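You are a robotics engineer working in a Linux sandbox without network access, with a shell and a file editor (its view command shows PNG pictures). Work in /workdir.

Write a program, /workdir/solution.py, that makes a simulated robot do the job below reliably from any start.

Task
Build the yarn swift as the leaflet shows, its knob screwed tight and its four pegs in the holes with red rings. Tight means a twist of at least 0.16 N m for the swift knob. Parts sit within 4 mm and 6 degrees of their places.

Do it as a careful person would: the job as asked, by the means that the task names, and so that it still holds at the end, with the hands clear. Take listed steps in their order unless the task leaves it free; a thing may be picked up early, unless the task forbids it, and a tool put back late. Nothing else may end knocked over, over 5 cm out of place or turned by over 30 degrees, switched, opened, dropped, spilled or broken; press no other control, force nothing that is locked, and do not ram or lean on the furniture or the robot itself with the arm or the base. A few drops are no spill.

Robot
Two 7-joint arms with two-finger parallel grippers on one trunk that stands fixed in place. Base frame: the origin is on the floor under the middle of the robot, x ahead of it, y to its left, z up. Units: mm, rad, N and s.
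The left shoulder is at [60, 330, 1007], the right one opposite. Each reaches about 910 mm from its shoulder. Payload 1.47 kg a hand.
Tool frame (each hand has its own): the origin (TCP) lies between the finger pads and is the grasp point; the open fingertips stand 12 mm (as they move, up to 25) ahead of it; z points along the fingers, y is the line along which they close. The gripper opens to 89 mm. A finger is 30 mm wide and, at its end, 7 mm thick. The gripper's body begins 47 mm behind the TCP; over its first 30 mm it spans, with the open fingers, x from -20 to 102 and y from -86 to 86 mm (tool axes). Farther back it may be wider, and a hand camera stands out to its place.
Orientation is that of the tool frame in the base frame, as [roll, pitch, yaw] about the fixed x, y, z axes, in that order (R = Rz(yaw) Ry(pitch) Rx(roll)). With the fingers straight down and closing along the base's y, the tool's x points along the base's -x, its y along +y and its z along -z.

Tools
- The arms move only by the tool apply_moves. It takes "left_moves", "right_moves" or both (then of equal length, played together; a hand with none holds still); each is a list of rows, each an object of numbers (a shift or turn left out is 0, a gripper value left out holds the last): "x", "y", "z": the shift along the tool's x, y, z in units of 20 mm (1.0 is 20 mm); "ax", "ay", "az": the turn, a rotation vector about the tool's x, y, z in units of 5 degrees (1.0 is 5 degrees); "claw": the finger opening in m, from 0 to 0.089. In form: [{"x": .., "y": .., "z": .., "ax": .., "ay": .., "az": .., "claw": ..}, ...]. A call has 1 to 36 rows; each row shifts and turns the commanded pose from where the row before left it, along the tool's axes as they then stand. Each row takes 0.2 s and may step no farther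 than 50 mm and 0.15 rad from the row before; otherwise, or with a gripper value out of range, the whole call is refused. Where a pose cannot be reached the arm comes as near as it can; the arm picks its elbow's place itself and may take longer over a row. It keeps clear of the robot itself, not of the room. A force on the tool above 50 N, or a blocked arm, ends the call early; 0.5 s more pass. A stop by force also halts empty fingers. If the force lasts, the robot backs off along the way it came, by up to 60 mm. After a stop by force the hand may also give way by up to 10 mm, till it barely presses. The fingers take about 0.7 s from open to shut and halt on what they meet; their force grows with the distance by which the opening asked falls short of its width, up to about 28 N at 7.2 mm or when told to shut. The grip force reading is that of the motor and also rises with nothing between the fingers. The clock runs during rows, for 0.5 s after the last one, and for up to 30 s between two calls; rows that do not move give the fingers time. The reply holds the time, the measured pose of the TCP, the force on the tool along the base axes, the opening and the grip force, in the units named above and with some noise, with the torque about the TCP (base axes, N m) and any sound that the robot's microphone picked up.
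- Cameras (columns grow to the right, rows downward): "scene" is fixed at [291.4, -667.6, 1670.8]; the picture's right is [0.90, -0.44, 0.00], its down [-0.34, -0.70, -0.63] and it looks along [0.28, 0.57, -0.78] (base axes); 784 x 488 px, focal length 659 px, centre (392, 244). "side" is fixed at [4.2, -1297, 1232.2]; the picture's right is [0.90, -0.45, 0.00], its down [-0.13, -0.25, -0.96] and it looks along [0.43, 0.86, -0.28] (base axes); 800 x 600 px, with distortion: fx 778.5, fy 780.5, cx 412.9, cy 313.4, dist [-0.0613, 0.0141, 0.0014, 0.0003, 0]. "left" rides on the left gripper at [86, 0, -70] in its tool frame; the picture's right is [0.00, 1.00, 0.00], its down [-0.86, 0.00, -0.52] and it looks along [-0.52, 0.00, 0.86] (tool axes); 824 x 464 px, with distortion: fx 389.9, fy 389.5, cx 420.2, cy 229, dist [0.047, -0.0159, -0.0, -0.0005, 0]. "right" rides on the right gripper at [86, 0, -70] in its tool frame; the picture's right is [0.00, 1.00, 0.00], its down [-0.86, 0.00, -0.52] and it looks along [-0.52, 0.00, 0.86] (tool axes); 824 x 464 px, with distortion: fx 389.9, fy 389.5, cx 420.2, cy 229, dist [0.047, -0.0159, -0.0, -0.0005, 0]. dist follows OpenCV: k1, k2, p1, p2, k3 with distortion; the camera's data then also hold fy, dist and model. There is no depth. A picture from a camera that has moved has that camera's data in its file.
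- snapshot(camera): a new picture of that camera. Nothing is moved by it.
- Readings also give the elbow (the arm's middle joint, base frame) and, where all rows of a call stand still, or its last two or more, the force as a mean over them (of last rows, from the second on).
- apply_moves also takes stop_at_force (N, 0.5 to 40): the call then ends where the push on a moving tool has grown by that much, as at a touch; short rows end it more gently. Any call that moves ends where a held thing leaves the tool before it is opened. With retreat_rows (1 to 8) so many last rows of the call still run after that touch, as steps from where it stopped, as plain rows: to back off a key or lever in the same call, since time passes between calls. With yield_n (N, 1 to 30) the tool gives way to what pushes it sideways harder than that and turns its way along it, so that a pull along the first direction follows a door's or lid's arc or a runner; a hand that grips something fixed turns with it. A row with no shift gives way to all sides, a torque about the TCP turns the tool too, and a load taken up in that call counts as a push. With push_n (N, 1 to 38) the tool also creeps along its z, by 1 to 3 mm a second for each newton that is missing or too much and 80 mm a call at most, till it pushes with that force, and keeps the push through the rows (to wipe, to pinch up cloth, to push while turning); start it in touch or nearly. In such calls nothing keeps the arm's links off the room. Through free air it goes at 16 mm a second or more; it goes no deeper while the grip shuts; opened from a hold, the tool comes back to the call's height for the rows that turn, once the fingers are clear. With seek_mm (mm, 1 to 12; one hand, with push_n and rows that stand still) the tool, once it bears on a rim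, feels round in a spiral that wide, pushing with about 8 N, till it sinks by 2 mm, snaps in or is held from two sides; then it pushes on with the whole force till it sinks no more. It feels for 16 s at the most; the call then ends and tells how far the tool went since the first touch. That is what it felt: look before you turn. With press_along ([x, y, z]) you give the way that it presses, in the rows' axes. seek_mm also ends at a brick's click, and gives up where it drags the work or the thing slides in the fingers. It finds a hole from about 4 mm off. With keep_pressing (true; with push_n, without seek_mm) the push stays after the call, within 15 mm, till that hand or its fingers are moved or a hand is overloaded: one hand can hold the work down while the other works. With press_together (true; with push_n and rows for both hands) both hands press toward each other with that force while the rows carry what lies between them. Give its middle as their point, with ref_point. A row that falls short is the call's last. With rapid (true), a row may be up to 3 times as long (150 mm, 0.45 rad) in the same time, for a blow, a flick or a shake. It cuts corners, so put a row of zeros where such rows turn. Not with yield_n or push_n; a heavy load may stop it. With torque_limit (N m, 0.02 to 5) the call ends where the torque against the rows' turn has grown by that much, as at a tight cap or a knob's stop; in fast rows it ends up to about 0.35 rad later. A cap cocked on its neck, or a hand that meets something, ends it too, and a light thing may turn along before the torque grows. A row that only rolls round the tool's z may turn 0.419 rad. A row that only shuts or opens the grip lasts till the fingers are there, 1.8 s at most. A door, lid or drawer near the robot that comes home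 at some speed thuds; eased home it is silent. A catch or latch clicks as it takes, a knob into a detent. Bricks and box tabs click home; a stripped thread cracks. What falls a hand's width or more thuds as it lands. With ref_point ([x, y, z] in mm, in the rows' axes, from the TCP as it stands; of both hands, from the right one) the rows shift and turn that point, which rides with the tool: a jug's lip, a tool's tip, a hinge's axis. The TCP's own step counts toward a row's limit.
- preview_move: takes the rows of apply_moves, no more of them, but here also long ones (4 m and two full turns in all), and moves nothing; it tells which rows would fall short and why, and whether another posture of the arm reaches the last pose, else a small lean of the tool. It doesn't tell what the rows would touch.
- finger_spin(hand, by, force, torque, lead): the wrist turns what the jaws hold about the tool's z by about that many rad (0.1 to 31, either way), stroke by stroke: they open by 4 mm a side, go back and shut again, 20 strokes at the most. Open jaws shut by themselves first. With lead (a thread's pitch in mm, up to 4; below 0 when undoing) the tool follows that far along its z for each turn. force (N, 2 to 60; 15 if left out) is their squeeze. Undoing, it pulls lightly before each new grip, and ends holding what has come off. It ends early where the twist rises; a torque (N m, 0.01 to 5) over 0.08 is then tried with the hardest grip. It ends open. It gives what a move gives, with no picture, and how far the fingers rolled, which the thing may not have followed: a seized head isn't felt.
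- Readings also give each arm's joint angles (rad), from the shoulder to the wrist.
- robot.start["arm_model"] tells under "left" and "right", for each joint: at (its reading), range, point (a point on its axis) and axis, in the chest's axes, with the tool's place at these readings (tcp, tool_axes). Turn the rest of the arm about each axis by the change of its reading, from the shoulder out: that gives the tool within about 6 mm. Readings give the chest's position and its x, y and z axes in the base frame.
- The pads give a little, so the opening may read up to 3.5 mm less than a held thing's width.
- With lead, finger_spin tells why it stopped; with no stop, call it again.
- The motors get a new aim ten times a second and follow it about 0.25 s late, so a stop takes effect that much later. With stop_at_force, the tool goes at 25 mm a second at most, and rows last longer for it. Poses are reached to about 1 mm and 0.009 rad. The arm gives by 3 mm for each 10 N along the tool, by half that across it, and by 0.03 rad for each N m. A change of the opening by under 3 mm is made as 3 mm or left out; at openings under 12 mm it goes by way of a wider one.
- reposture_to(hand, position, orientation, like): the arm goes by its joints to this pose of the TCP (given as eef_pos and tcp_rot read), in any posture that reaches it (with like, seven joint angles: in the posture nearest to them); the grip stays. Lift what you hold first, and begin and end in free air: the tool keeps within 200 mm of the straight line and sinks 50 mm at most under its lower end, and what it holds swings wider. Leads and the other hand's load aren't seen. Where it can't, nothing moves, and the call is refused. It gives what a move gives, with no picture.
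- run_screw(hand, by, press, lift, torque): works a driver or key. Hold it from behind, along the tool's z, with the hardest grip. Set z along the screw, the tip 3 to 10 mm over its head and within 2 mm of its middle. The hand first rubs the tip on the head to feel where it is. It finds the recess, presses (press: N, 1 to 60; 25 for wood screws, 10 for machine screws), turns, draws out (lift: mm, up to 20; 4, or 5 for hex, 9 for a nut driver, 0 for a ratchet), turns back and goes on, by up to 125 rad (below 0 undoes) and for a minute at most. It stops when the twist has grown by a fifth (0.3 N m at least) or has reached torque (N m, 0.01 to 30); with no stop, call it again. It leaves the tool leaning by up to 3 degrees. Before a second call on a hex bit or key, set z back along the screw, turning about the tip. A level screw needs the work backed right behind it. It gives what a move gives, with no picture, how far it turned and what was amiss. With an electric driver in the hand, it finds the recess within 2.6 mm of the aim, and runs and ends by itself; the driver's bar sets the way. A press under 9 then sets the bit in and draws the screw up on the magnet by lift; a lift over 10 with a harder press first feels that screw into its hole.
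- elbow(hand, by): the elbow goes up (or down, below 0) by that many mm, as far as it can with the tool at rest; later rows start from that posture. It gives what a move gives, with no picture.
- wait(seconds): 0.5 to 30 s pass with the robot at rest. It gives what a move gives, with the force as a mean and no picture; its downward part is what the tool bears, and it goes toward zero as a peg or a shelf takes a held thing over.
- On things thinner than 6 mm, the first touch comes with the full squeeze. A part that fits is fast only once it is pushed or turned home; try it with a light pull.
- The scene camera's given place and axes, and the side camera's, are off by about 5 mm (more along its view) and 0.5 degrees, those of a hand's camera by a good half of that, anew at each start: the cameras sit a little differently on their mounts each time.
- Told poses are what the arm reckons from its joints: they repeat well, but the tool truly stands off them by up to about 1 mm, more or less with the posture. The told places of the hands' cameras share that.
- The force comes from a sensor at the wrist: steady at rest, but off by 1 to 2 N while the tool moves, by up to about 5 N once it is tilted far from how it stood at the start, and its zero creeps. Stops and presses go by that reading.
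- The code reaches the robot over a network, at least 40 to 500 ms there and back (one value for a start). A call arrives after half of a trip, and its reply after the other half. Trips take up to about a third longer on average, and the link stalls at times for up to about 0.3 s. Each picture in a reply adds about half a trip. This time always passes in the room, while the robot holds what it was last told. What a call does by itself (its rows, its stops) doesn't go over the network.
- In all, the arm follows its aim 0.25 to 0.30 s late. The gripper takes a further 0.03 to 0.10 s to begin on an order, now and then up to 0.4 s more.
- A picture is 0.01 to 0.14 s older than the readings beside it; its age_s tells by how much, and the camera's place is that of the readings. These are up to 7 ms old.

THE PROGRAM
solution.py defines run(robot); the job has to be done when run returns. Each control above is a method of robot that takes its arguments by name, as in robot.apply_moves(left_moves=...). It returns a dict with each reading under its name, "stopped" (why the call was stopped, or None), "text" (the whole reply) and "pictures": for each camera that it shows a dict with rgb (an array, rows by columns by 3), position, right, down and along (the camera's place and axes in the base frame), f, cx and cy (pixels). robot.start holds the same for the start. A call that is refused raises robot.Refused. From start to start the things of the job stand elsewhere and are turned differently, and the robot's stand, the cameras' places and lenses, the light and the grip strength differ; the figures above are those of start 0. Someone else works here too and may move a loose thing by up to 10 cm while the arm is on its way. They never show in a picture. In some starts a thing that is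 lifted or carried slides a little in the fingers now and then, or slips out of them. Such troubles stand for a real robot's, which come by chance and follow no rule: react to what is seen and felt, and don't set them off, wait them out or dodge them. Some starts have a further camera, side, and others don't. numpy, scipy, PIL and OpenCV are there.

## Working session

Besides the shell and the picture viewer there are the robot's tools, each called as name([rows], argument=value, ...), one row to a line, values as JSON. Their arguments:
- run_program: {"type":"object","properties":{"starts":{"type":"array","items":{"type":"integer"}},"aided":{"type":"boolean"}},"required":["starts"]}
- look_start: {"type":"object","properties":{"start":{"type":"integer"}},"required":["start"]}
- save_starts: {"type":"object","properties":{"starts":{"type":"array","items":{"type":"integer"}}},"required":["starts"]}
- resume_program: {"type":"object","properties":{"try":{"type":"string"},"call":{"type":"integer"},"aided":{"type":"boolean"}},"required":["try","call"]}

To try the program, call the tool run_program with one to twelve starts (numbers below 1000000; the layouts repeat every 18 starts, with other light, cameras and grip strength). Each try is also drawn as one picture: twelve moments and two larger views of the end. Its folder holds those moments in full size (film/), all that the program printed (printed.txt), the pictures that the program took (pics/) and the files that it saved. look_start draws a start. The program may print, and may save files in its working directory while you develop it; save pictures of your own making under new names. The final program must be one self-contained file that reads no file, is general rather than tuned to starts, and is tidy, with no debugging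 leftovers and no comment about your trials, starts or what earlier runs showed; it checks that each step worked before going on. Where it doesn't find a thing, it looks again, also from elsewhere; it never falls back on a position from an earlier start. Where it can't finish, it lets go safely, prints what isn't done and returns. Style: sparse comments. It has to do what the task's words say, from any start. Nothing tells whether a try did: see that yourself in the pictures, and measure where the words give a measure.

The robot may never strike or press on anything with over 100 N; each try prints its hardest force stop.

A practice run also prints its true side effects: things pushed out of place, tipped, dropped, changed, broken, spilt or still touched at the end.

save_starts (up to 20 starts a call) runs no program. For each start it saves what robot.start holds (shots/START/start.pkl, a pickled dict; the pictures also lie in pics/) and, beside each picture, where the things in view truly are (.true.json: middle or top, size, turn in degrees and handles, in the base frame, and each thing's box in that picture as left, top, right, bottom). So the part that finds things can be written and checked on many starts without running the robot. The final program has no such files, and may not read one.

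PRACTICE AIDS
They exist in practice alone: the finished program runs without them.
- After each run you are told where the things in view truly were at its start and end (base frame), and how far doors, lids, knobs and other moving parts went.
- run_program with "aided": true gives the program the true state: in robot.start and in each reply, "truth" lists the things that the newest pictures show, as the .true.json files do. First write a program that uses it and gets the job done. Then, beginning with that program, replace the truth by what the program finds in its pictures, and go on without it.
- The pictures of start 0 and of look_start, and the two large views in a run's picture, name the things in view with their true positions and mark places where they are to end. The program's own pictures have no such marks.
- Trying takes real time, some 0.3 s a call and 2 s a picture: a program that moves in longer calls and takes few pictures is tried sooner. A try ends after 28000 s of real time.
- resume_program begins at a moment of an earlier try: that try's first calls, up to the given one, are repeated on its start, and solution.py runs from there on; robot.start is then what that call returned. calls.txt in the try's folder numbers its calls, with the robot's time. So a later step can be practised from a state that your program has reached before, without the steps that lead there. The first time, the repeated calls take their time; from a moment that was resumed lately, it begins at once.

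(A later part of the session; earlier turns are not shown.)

View /workdir/v/scenes0.png

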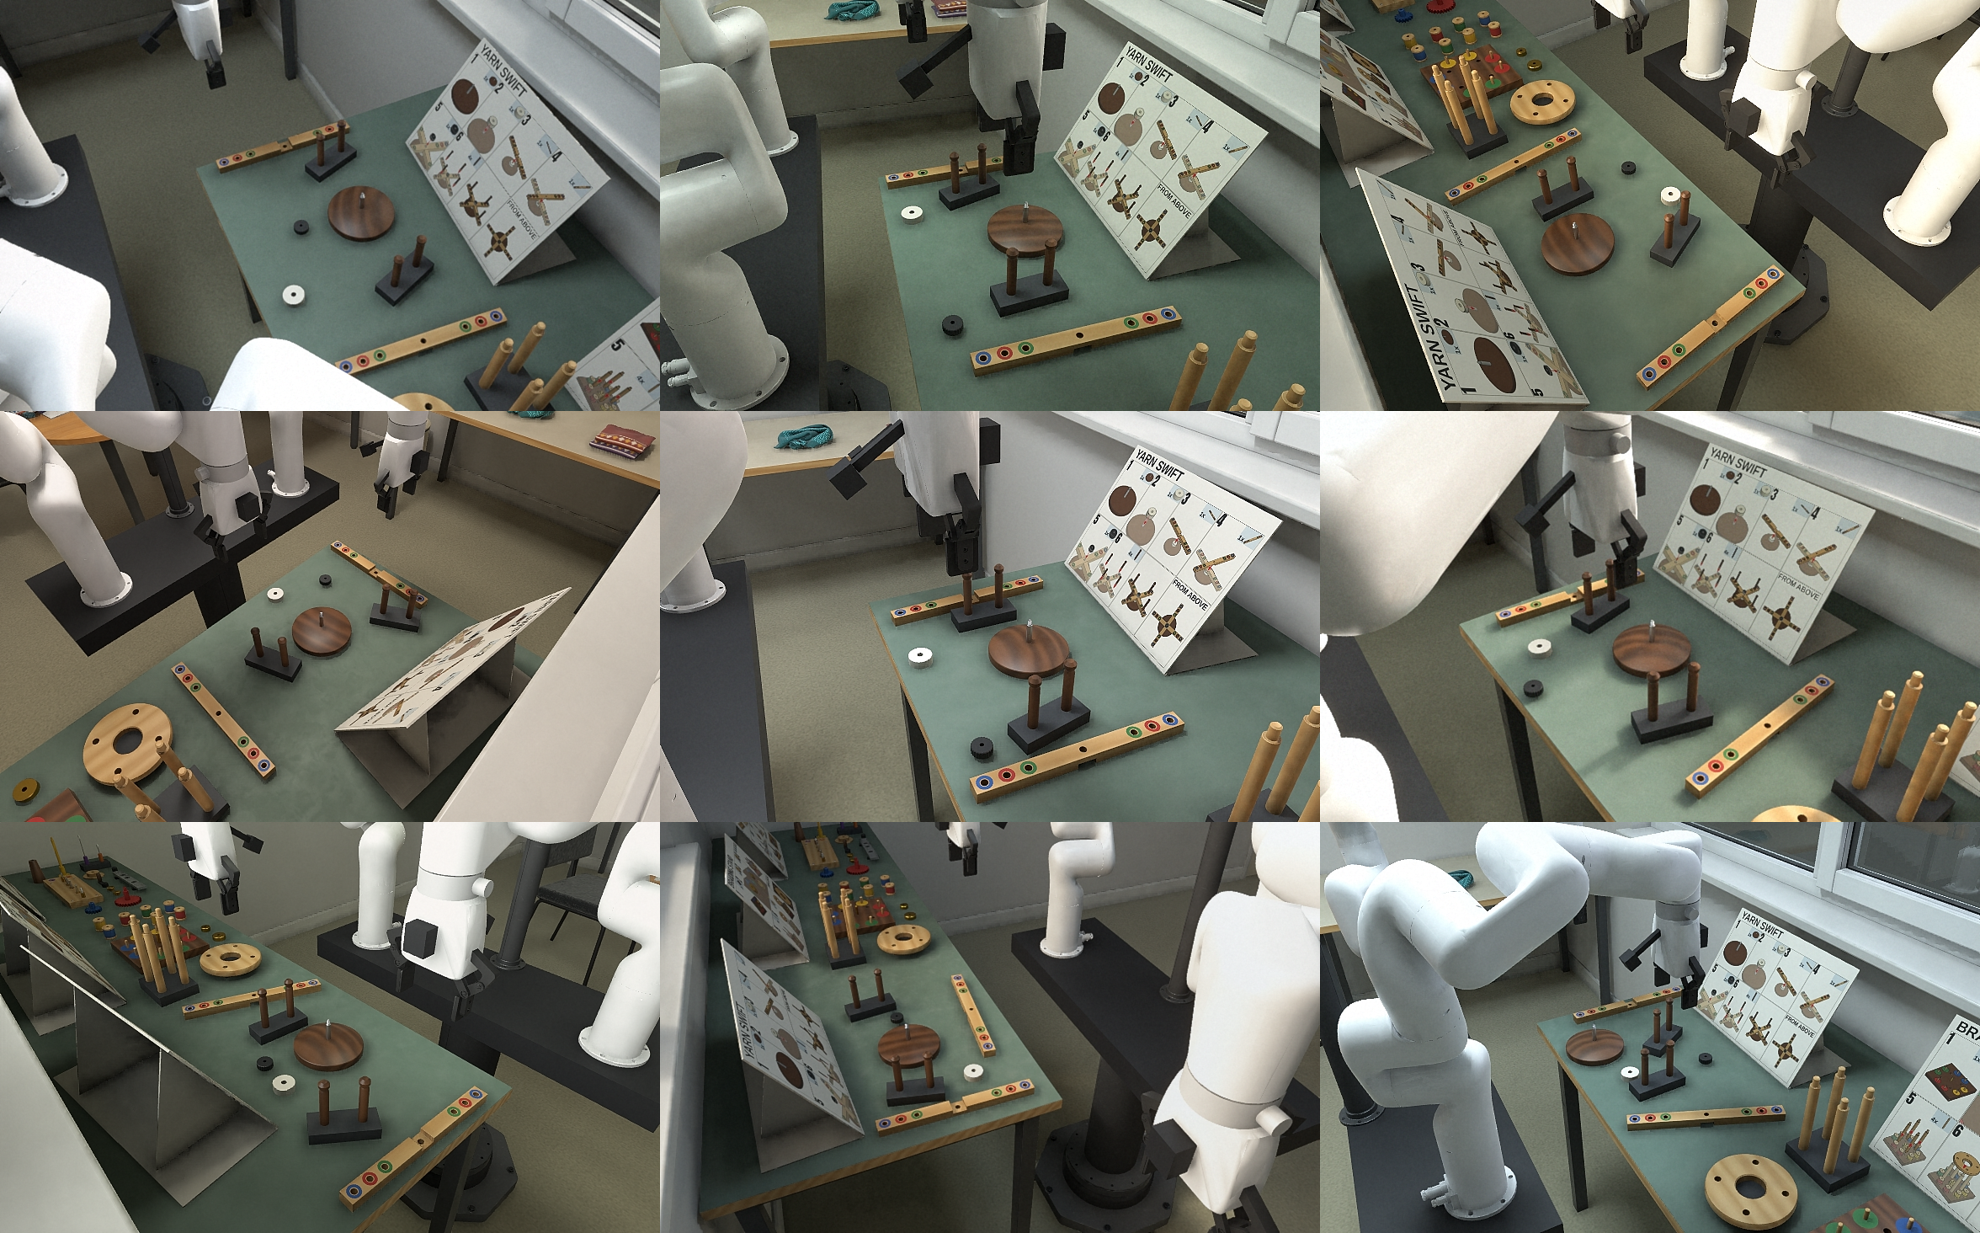

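View /workdir/v/scenes1.png

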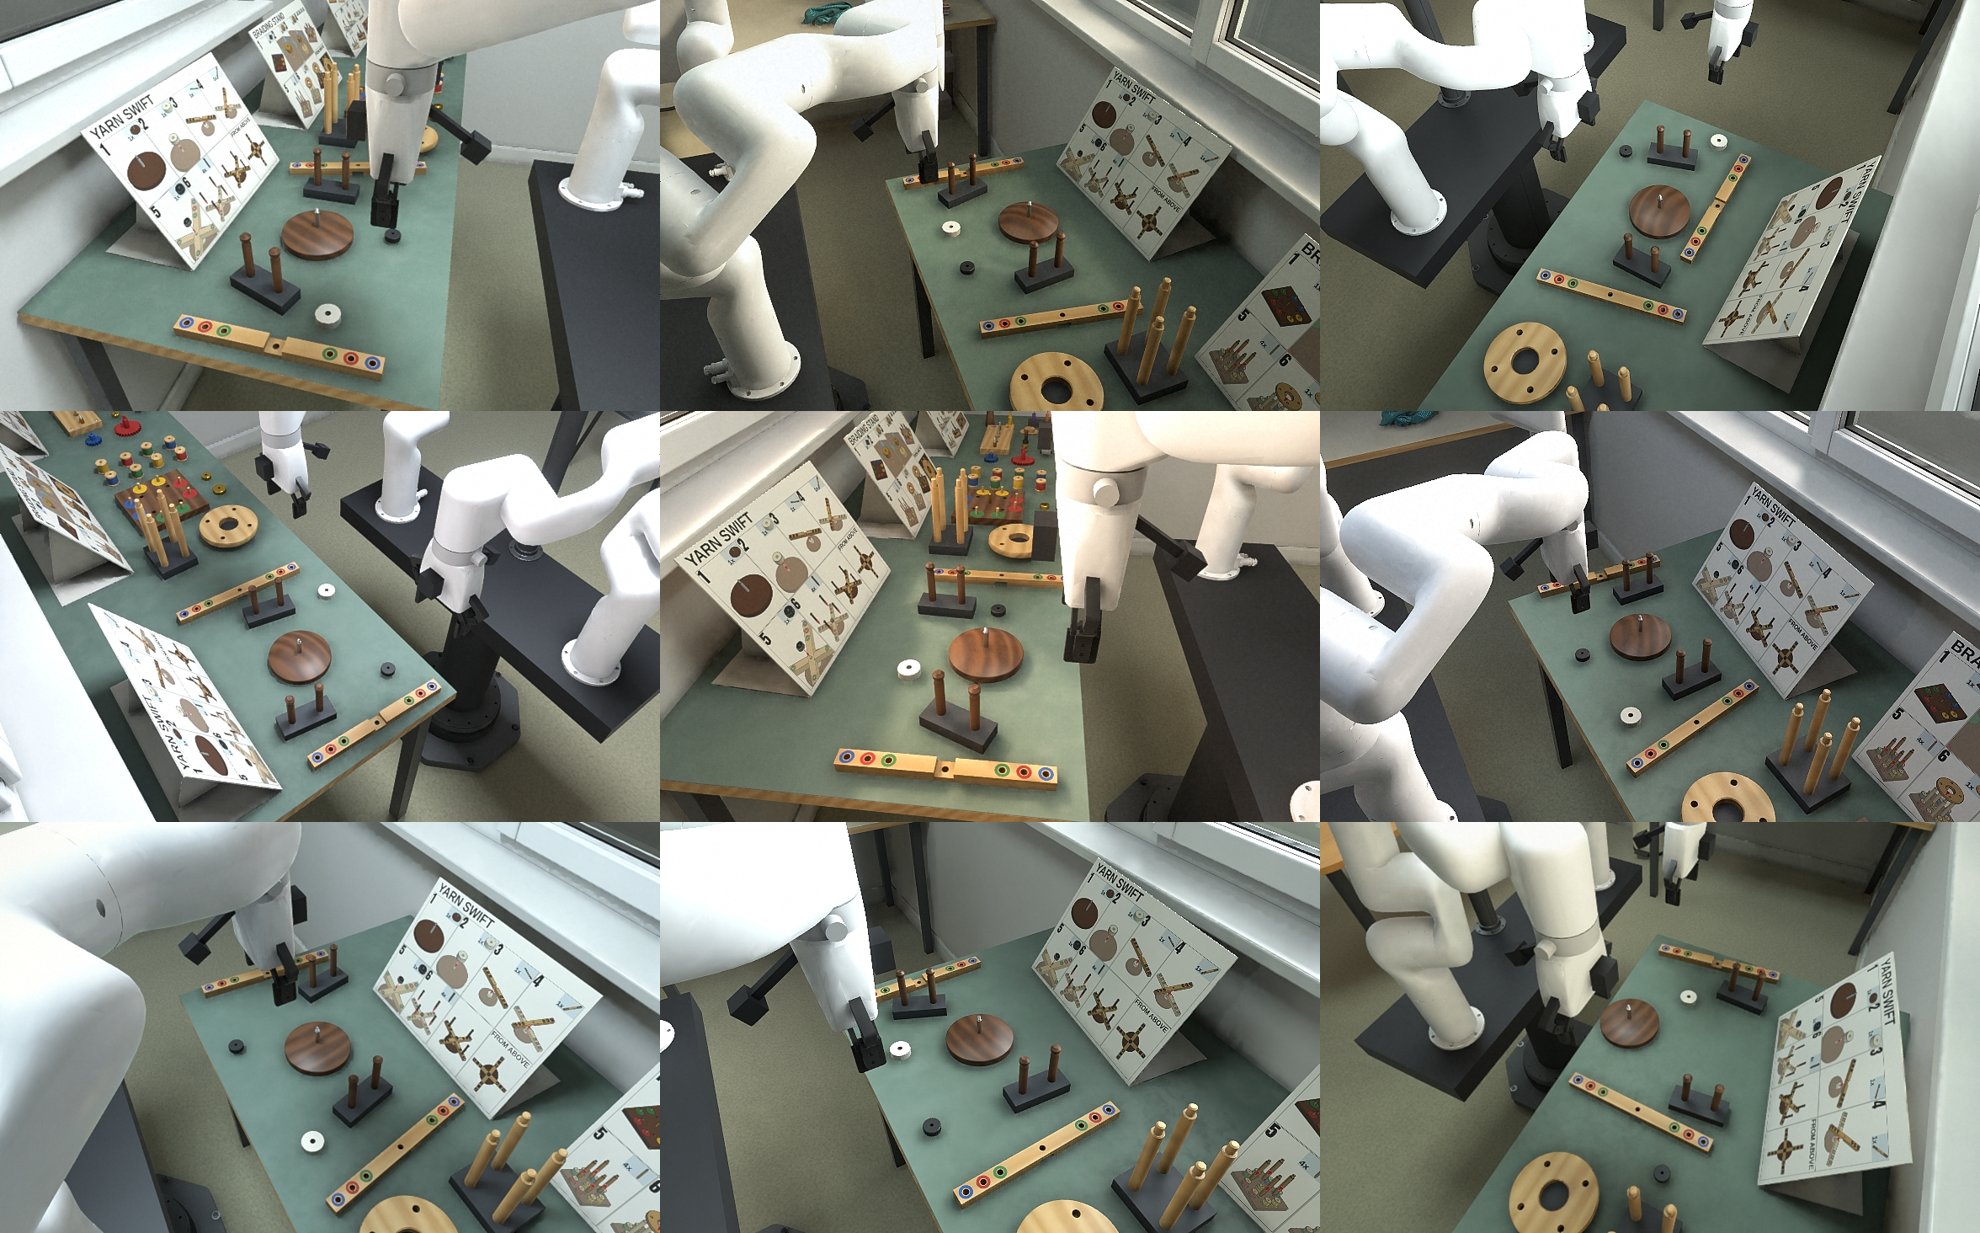

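View /workdir/v/leaf.png

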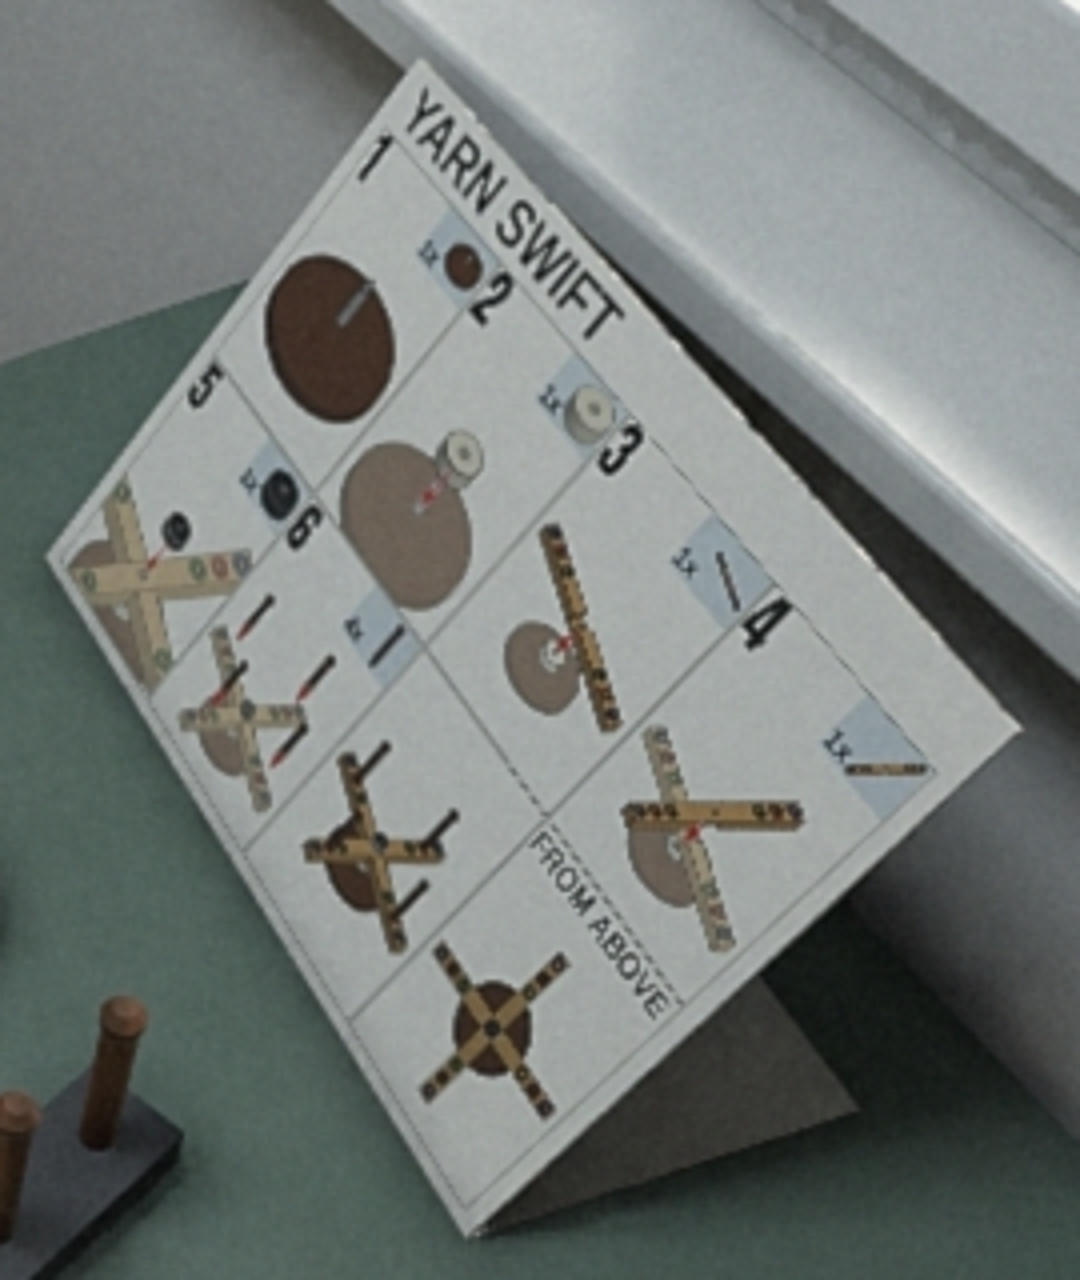

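```bash
cd /workdir; mkdir -p dev; cat > dev/lib0.py <<'E'
import numpy as np, cv2, pickle
from scipy.spatial.transform import Rotation as Rot

def down(yaw=0.0, tilt=0.0):
    return (Rot.from_euler('z', yaw) * Rot.from_matrix(np.diag([-1., 1., -1.])) * Rot.from_euler('y', tilt)).as_matrix()

class Bot:
    def __init__(s, robot):
        s.r = robot; s.last = robot.start; s.n = 0; s.log = []
    def pose(s, h):
        return np.array(s.last[h+'_eef_pos'], float), Rot.from_euler('xyz', s.last[h+'_tcp_rot']).as_matrix()
    def rows(s, h, p1, R1, step=40., ang=0.14, start=None):
        p0, R0 = start or s.pose(h)
        rv = Rot.from_matrix(R0.T @ R1).as_rotvec()
        n = int(max(1, np.ceil(np.linalg.norm(p1-p0)/step), np.ceil(np.linalg.norm(rv)/ang)))
        out = []
        for i in range(n):
            R = R0 @ Rot.from_rotvec(rv*i/n).as_matrix()
            d = R.T @ (p1-p0)/n/20; a = np.degrees(rv/n)/5
            out.append(dict(x=d[0], y=d[1], z=d[2], ax=a[0], ay=a[1], az=a[2]))
        return out
    def do(s, h, rows, **kw):
        for i in range(0, len(rows), 36):
            s.last = s.r.apply_moves(**{h+'_moves': rows[i:i+36]}, **kw)
            if s.last['stopped']: print('STOP', s.last['stopped']); break
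        return s.last
    def go(s, h, p, R, claw=None, step=40., **kw):
        p = np.array(p, float)
        rows = s.rows(h, p, R, step)
        if claw is not None: rows[0]['claw'] = claw/1000
        s.do(h, rows, **kw)
        q, Q = s.pose(h)
        print('go', h, p.round(1), 'err', (q-p).round(1), np.degrees(Rot.from_matrix(Q@R.T).as_rotvec()).round(2), 'F', s.last[h+'_contact_force'], 'open', s.last[h+'_opening'], 't', s.last['t'])
    def snap(s, cam, name=None):
        r = s.r.snapshot(camera=cam)
        pic = r['pictures'][cam]
        s.log.append((name, cam, {k: v for k, v in r.items() if k != 'pictures'}, pic))
        pickle.dump(s.log, open('log.pkl', 'wb'))
        return pic
    def look(s, h, target, dist, yaw=0., tilt=0.):
        R = down(yaw, tilt)
        cam = np.array(target) - dist * R @ np.array([-.5174, 0, .8557])
        s.go(h, cam - R @ np.array([86, 0, -70.]), R)
E
cat dev/lib0.py > solution.py; cat >> solution.py <<'E'
def run(robot):
    b = Bot(robot)
    print(robot.start.keys()); print(robot.start.get('truth'))
    print([m for m in dir(robot) if not m.startswith('_')])
    h='left'
    b.go(h,[500,50,1025],down())
    print(b.last['text']); print(b.last.keys(), b.last['pictures'].keys())
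    b.look(h,[900,-50,830],330,0,-0.45); b.snap(h,'leaflet')
    b.look(h,[900,30,860],250,0,-0.45); b.snap(h,'leaflet')
    b.look(h,[900,-130,860],250,0,-0.45); b.snap(h,'leaflet')
    b.go(h,[600,-42,950],down())
    b.look(h,[671,-42,770],190,0,0); b.snap(h,'base')
    b.look(h,[671,-42,770],200,0,0.54); b.snap(h,'base')
    b.look(h,[539,-22,738],170,0,0); b.snap(h,'knob')
    b.look(h,[459,-164,738],170,0,0); b.snap(h,'ring')
    b.go(h,[600,100,950],down())
    b.look(h,[649,114,800],190,0,0); b.snap(h,'peg')
    b.go(h,[600,215,950],down())
    b.look(h,[602,215,740],170,0,0); b.snap(h,'arm')
    b.look(h,[480,215,740],170,0,0); b.snap(h,'arm')
    b.go(h,[500,215,1050],down())
    b.look(h,[580,-50,720],480,0,0.54); b.snap(h,'over')
    print(b.last['text'])
E
```

```text
(no output)
```

run_program(starts=[0], aided=true)

```text
start 0: the program ran to its end; ended at 37 s after 27 calls; force stops 0; side effects: none; picture: runs/002_start0/film.png
truly, at the start (base frame, mm): swift base middle [671.0, -42.0, 758.0], turned -115.0 degrees; bearing ring middle [459.0, -164.0, 728.0], turned 111.0 degrees; lower swift arm middle [602.0, 215.0, 730.0], turned -2.0 degrees; upper swift arm middle [631.0, -356.0, 730.0], turned -7.0 degrees; swift peg middle [649.0, 114.0, 783.0], turned -73.0 degrees; swift peg middle [711.0, 133.0, 783.0], turned -73.0 degrees; swift peg middle [642.0, -233.0, 783.0], turned -72.0 degrees; swift peg middle [703.0, -213.0, 783.0], turned -72.0 degrees; swift knob middle [539.0, -22.0, 729.0], turned 76.0 degrees; large counterweight middle [465.0, -680.0, 726.0], turned -90.0 degrees; braiding stand top middle [530.0, -505.0, 743.0], turned -90.0 degrees; peg block middle [680.0, 123.0, 732.0], turned -73.0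 degrees; rest block middle [530.0, -505.0, 727.0], turned -90.0 degrees; braiding stand leg middle [680.0, -539.0, 821.0], turned -90.0 degrees; braiding stand leg middle [680.0, -471.0, 821.0], turned -90.0 degrees; braiding stand base middle [630.0, -725.0, 747.0], turned -90.0 degrees
truly, at the end (base frame, mm): swift base middle [671.0, -42.0, 758.0], turned -115.0 degrees; bearing ring middle [459.0, -164.0, 728.0], turned 111.0 degrees; lower swift arm middle [602.0, 215.0, 730.0], turned -2.0 degrees; upper swift arm middle [631.0, -356.0, 730.0], turned -7.0 degrees; swift peg middle [649.0, 114.0, 783.0], turned -73.0 degrees; swift peg middle [711.0, 133.0, 783.0], turned -73.0 degrees; swift peg middle [642.0, -233.0, 783.0], turned -72.0 degrees; swift peg middle [703.0, -213.0, 783.0], turned -72.0 degrees; swift knob middle [539.0, -22.0, 729.0], turned 76.0 degrees; large counterweight middle [465.0, -680.0, 726.0], turned -90.0 degrees; braiding stand top middle [530.0, -505.0, 743.0], turned -90.0 degrees; peg block middle [680.0, 123.0, 732.0], turned -73.0 degrees; rest block middle [530.0, -505.0, 727.0], turned -90.0 degrees; braiding stand leg middle [680.0, -539.0, 821.0], turned -90.0 degrees; braiding stand leg middle [680.0, -471.0, 821.0], turned -90.0 degrees; braiding stand base middle [630.0, -725.0, 747.0], turned -90.0 degrees
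 'pictures']) dict_keys([])
go left [731.3 -50.  984.4] err [-0.3 -0.1  0.5] [-0.29  0.29  0.18] F [-0.3, 0.0, 0.1] open 88.8 t 3.9
go left [798.4  30.  970.7] err [-0.3 -1.9  1.7] [ 0.08 -0.29 -0.05] F [0.0, 0.1, 0.0] open 88.8 t 6.5
go left [ 798.4 -130.   970.7] err [ -1.  155.3   0.3] [ 0.08 -0.23 -0.05] F [-0.1, -0.1, 0.1] open 88.8 t 8.8
go left [600. -42. 950.] err [ 0.5  1.3 -1. ] [-0.09 -0.17 -0.09] F [0.2, 0.3, 0.2] open 88.8 t 12.0
go left [658.7 -42.  862.6] err [-1.4 -1.3  1.8] [-0.03  0.   -0.21] F [0.0, 0.1, 0.0] open 88.8 t 14.2
go left [708.  -42.  865.7] err [-47.   -1.1  -1.7] [ -0.11 -28.76  -0.06] F [0.5, 0.3, 0.5] open 88.8 t 15.8
go left [537.  -22.  813.5] err [ 0.6  0.  -0.2] [ 0.21 -0.11  0.02] F [0.1, 0.0, 0.0] open 88.8 t 18.7
go left [ 457.  -164.   813.5] err [-0.1  0.  -0.5] [ 0.02  0.11 -0.02] F [0.2, -0.6, 0.1] open 88.8 t 21.0
go left [600. 100. 950.] err [ 0.  -0.3 -0.1] [-0.09  0.11 -0.02] F [0.5, 0.2, 0.1] open 88.8 t 24.2
go left [636.7 114.  892.6] err [0.5 0.4 1.2] [-0.09 -0.23 -0.03] F [0.4, 0.2, 1.3] open 88.8 t 25.6
go left [600. 215. 950.] err [-0.5  0.3 -0.4] [0.09 0.11 0.03] F [0.0, 0.3, 0.1] open 88.8 t 27.8
go left [600.  215.  815.5] err [ 0.4  0.3 -0.7] [0.09 0.23 0.03] F [0.1, 0.2, 0.2] open 88.8 t 29.5
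go left [478.  215.  815.5] err [-1.  -1.1 -0.5] [ 0.03 -0.4   0.09] F [-0.1, 0.2, 0.2] open 88.8 t 31.5
go left [ 500.  215. 1050.] err [1.1 0.5 0.1] [-0.02 -0.34  0.03] F [0.2, 0.0, -0.4] open 88.8 t 34.0
go left [ 615.9  -50.  1095.7] err [-51.5 118.4 -21.2] [  0.04 -13.87   0.02] F [-0.2, 0.2, 0.4] open 88.8 t 36.0
t: 36.0
left_eef_pos: [564.4, 68.4, 1074.5]
left_tcp_rot: [3.141, -0.298, -3.141]
left_contact_force: [-0.2, 0.2, 0.4]
left_wrist_torque: [-0.03, -0.05, 0.01]
left_opening: 88.8
left_gripper_force: 0.0
left_joint angles: [0.492, 0.803, -0.241, 0.532, 0.298, 2.093, -2.728]
left_elbow: [283.2, 223.8, 1173.9]
left hand out of reach, approached as far as the arm can: row 5 (row 5: the arm is stretched; short by 22.0 mm and 0.035 rad)
right_eef_pos: [352.5, -603.9, 1047.0]
right_tcp_rot: [3.141, 0.0, -3.141]
right_contact_force: [-0.1, -0.3, -0.2]
right_wrist_torque: [0.05, -0.01, 0.0]
right_opening: 88.8
right_gripper_force: 0.1
right_joint angles: [-0.916, -0.269, 0.143, 2.087, 0.038, 1.321, 2.354]
right_elbow: [49.0, -302.8, 1303.0]
left joints allow a turn about the tool's z of: [0.349, -5.76]
chest position: [-0.2, -0.1, 1007.0]
chest axes: [[1.0, 0.0, 0.0], [0.0, 1.0, 0.0], [0.0, 0.0, 1.0]]
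```

```bash
cd /workdir; ls -R runs/002_start0 | head -70; cat runs/002_start0/printed.txt | head -40 | cut -c1-1500; cat runs/002_start0/calls.txt | cut -c1-200
```

```text
runs/002_start0:
calls.txt
film
film.png
log.pkl
pics
printed.txt
solution.py

runs/002_start0/film:
00_0s.png
01_6s.png
02_6s.png
03_12s.png
04_19s.png
05_19s.png
06_24s.png
07_24s.png
08_29s.png
09_36s.png
10_36s.png
11_37s.png

runs/002_start0/pics:
000_left.json
000_left.png
000_right.json
000_right.png
000_scene.json
000_scene.png
000_side.json
000_side.png
003_left.json
003_left.png
006_left.json
006_left.png
008_left.json
008_left.png
012_left.json
012_left.png
014_left.json
014_left.png
017_left.json
017_left.png
019_left.json
019_left.png
023_left.json
023_left.png
027_left.json
027_left.png
029_left.json
029_left.png
033_left.json
033_left.png
dict_keys(['stopped', 'text', 't', 'left_eef_pos', 'left_tcp_rot', 'left_contact_force', 'left_wrist_torque', 'left_opening', 'left_gripper_force', 'left_joint angles', 'left_elbow', 'right_eef_pos', 'right_tcp_rot', 'right_contact_force', 'right_wrist_torque', 'right_opening', 'right_gripper_force', 'right_joint angles', 'right_elbow', 'chest position', 'chest axes', 'truth', 'pictures', 'arm_model'])
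[{'name': 'swift base', 'centre': [671.0, -42.0, 758.0], 'size': [144.0, 144.0, 76.0], 'yaw': -115.0, 'tilt': 0, 'foot_top_z': [720.0, 796.0]}, {'name': 'bearing ring', 'centre': [459.0, -164.0, 728.0], 'size': [42.0, 42.0, 16.0], 'yaw': 111.0, 'tilt': 0, 'foot_top_z': [720.0, 736.0]}, {'name': 'lower swift arm', 'centre': [602.0, 215.0, 730.0], 'size': [330.0, 28.0, 20.0], 'yaw': -2.0, 'tilt': 0, 'foot_top_z': [720.0, 740.0]}, {'name': 'upper swift arm', 'centre': [631.0, -356.0, 730.0], 'size': [330.0, 28.0, 20.0], 'yaw': -7.0, 'tilt': 0, 'foot_top_z': [720.0, 740.0]}, {'name': 'swift peg', 'centre': [649.0, 114.0, 783.0], 'size': [19.0, 19.0, 106.0], 'yaw': -73.0, 'tilt': 0, 'foot_top_z': [730.0, 836.0]}, {'name': 'swift peg', 'centre': [711.0, 133.0, 783.0], 'size': [19.0, 19.0, 106.0], 'yaw': -73.0, 'tilt': 0, 'foot_top_z': [730.0, 836.0]}, {'name': 'swift peg', 'centre': [642.0, -233.0, 783.0], 'size': [19.0, 19.0, 106.0], 'yaw': -72.0, 'tilt': 0, 'foot_top_z': [730.0, 836.0]}, {'name': 'swift peg', 'centre': [703.0, -213.0, 783.0], 'size': [19.0, 19.0, 106.0], 'yaw': -72.0, 'tilt': 0, 'foot_top_z': [730.0, 836.0]}, {'name': 'swift knob', 'centre': [539.0, -22.0, 729.0], 'size': [32.0, 32.0, 18.0], 'yaw': 76.0, 'tilt': 0, 'foot_top_z': [720.0, 738.0]}, {'name': 'large counterweight', 'centre': [465.0, -680.0, 726.0], 'size': [40.0, 40.0, 13.0], 'yaw': -90.0, 'tilt': 0, 'foot_top_z': [720.0, 733.0]}, {'name': 'braiding stand top', 'centre': [530.0, -505.0, 743.0], 'size'
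['Refused', 'start']
go left [ 500.   50. 1025.] err [ 0.6  0.4 -0.5] [ 0.21 -0.   -0.02] F [0.1, 0.6, 0.4] open 88.8 t 1.5
t: 1.5
left_eef_pos: [500.6, 50.4, 1024.5]
left_tcp_rot: [3.138, 0.0, -3.142]
left_contact_force: [0.1, 0.6, 0.4]
left_wrist_torque: [-0.07, -0.01, 0.0]
left_opening: 88.8
left_gripper_force: 0.1
left_joint angles: [1.328, 0.218, -0.85, 1.689, 0.166, 1.314, -2.695]
left_elbow: [122.0, 244.9, 1286.1]
right_eef_pos: [352.4, -603.7, 1047.1]
right_tcp_rot: [-3.14, 0.0, -3.141]
right_contact_force: [0.2, -0.3, 0.3]
right_wrist_torque: [0.04, 0.03, 0.0]
right_opening: 88.8
right_gripper_force: 0.0
right_joint angles: [-0.916, -0.271, 0.145, 2.089, 0.038, 1.319, 2.354]
right_elbow: [49.0, -302.8, 1303.0]
left joints allow a turn about the tool's z of: [0.349, -6.283]
chest position: [-0.2, -0.0, 1007.0]
chest axes: [[1.0, 0.0, 0.0], [0.0, 1.0, -0.0001], [0.0, 0.0001, 1.0]]
dict_keys(['stopped', 'text', 't', 'left_eef_pos', 'left_tcp_rot', 'left_contact_force', 'left_wrist_torque', 'left_opening', 'left_gripper_force', 'left_joint angles', 'left_elbow', 'right_eef_pos', 'right_tcp_rot', 'right_contact_force', 'right_wrist_torque', 'right_opening', 'right_gripper_force', 'right_joint angles', 'right_elbow', "left joints allow a turn about the tool's z of", 'chest position', 'chest axes', 'truth', 'pictures']) dict_keys([])
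go left [731.3 -50.  984.4] err [-0.3 -0.1  0.5] [-0.29  0.29  0.18] F [-0.3, 0.0, 0.1] open 88.8 t 3.9
go left [798.4  30.  970.7] err [-0.3 -1.9  1.7] [ 0.08 -0.29 -0.05] F [0.0, 0.1, 0.0] open 88.8 t 6.5
go left [ 798.4 -130.   970.7] err [ -1.  155.3   0.3] [ 0.08 -0.23 -0.05] F [-0.1, -0.1, 0.1] open 88.8 t 8.8
go left [600. -42. 950.] err [ 0.5  1.3 -1. ] [-0.09 -0.17 -0.09] F [0.2, 0.3, 0.2] open 88.8 t 12.0
go left [658.7 -42.  862.6] err [-1.4 -1.3  1.8] [-0.03  0.   -0.21] F [0.0, 0.1, 0.0] open 88.8 t 14.2
go left [708.  -42.  865.7] err [-47.   -1.1  -1.7] [ -0.11 -28.76  -0.06] F [0.5, 0.3, 0.5] open 88.8 t 15.8
go left [537.  -22.  813.5] err [ 0.6  0.  -0.2] [ 0.21 -0.11  0.02] F [0.1, 0.0, 0.0] open 88.8 t 18.7
go left [ 457.  -164.   813.5] err [-0.1  0.  -0.5] [ 0.02  0.11 -0.02] F [0.2, -0.6, 0.1] open 88.8 t 21.0
go left [600. 100. 950.] err [ 0.  -0.3 -0.1] [-0.09  0.11 -0.02] F [0.5, 0.2, 0.1] open 88.8 t 24.2
go left [636.7 114.  892.6] err [0.5 0.4 1.2] [-0.09 -0.23 -0.03] F [0.4, 0.2, 1.3] open 88.8 t 25.6
go left [600. 215. 950.] err [-0.5  0.3 -0.4] [0.09 0.11 0.03] F [0.0, 0.3, 0.1] open 88.8 t 27.8
go left [600.  215.  815.5] err [ 0.4  0.3 -0.7] [0.09 0.23 0.03] F [0.1, 0.2, 0.2] open 88.8 t 29.5
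go left [478.  215.  815.5] err [-1.  -1.1 -0.5] [ 0.03 -0.4   0.09] F [-0.1, 0.2, 0.2] open 88.8 t 31.5
go left [ 500.  215. 1050.] err [1.1 0.5 0.1] [-0.02 -0.34  0.03] F [0.2, 0.0, -0.4] open 88.8 t 34.0
go left [ 615.9  -50.  1095.7] err [-51.5 118.4 -21.2] [  0.04 -13.87   0.02] F [-0.2, 0.2, 0.4] open 88.8 t 36.0
1 1.5 s apply_moves
2 3.9 s apply_moves
3 4.2 s snapshot
4 6.5 s apply_moves
5 6.8 s snapshot
6 8.8 s apply_moves
7 9.1 s snapshot
8 12.0 s apply_moves
9 14.2 s apply_moves
10 14.5 s snapshot
11 15.8 s apply_moves
12 16.1 s snapshot
13 18.7 s apply_moves
14 19.0 s snapshot
15 21.0 s apply_moves
16 21.3 s snapshot
17 24.2 s apply_moves
18 25.6 s apply_moves
19 25.9 s snapshot
20 27.8 s apply_moves
21 29.5 s apply_moves
22 29.8 s snapshot
23 31.5 s apply_moves
24 31.8 s snapshot
25 34.0 s apply_moves
26 36.0 s apply_moves
27 36.3 s snapshot
```

View /workdir/runs/002_start0/film.png

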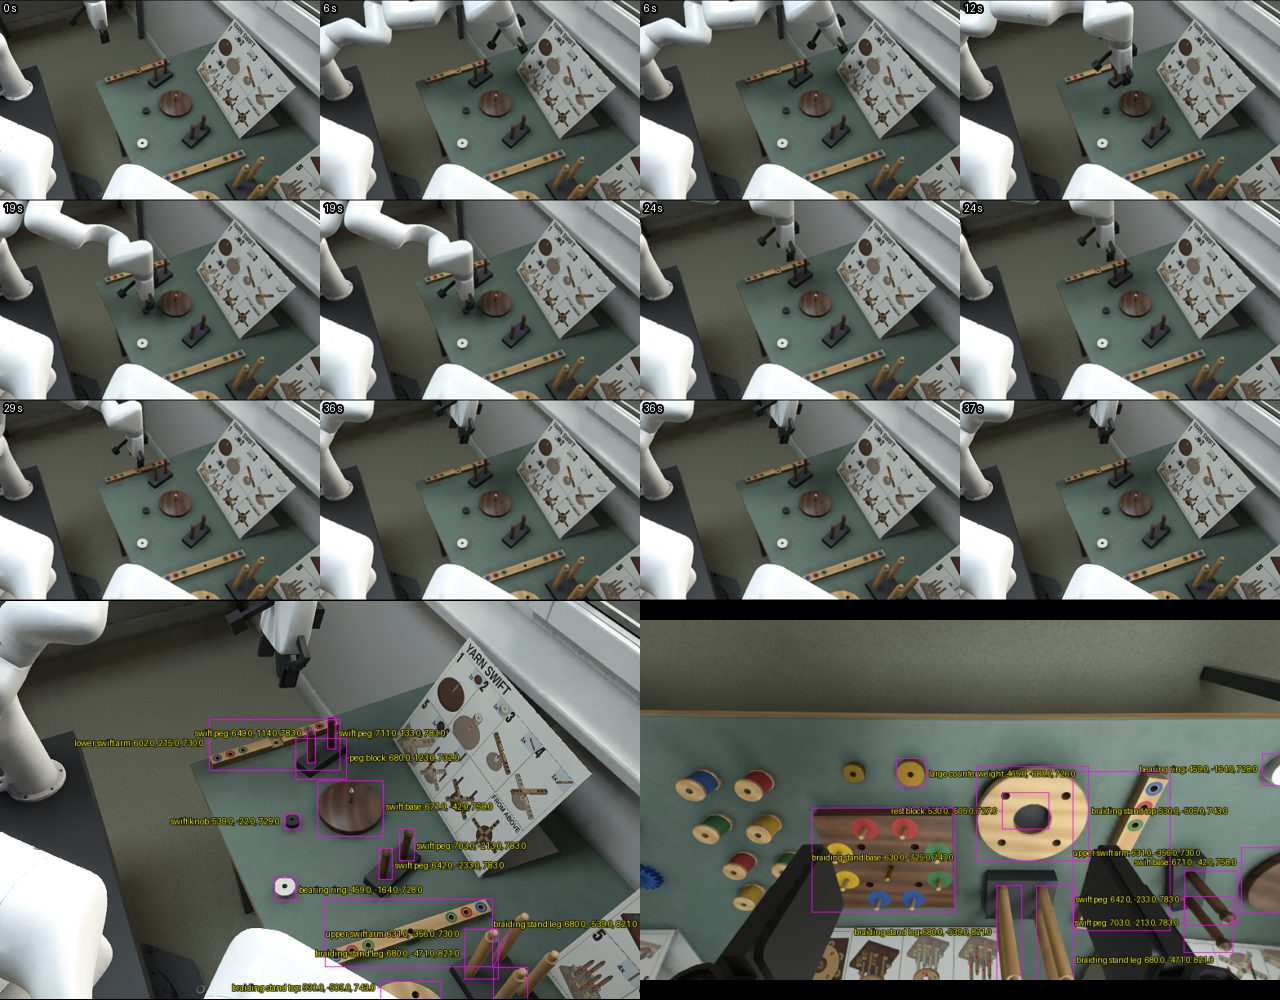

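```bash
cd /workdir; cat > dev/mont.py <<'E'
import sys,glob
from PIL import Image, ImageDraw
def mont(files,out,cols=2,scale=1.0,rot=False):
    ims=[Image.open(f).convert('RGB') for f in files]
    ims=[i.rotate(180) if rot else i for i in ims]
    w=int(max(i.width for i in ims)*scale);h=int(max(i.height for i in ims)*scale)
    W=Image.new('RGB',(w*cols,h*((len(ims)+cols-1)//cols)))
    for k,(i,f) in enumerate(zip(ims,files)):
        i=i.resize((int(i.width*scale),int(i.height*scale)),Image.BICUBIC)
        ImageDraw.Draw(i).text((4,4),'/'.join(f.split('/')[-3:]),fill=(255,255,0))
        W.paste(i,((k%cols)*w,(k//cols)*h))
    W.save(out)
if __name__=='__main__':
    mont(sys.argv[4:],sys.argv[1],int(sys.argv[2]),float(sys.argv[3]))
E
python3 -c "
from dev.mont import mont
P='runs/002_start0/pics/%03d_left.png'
mont([P%3,P%6],'v/a.png',1,1.7,True)
mont([P%i for i in (12,17,19,23,27,29,33)],'v/b.png',2,1.0)
"
```

```text
(no output)
```

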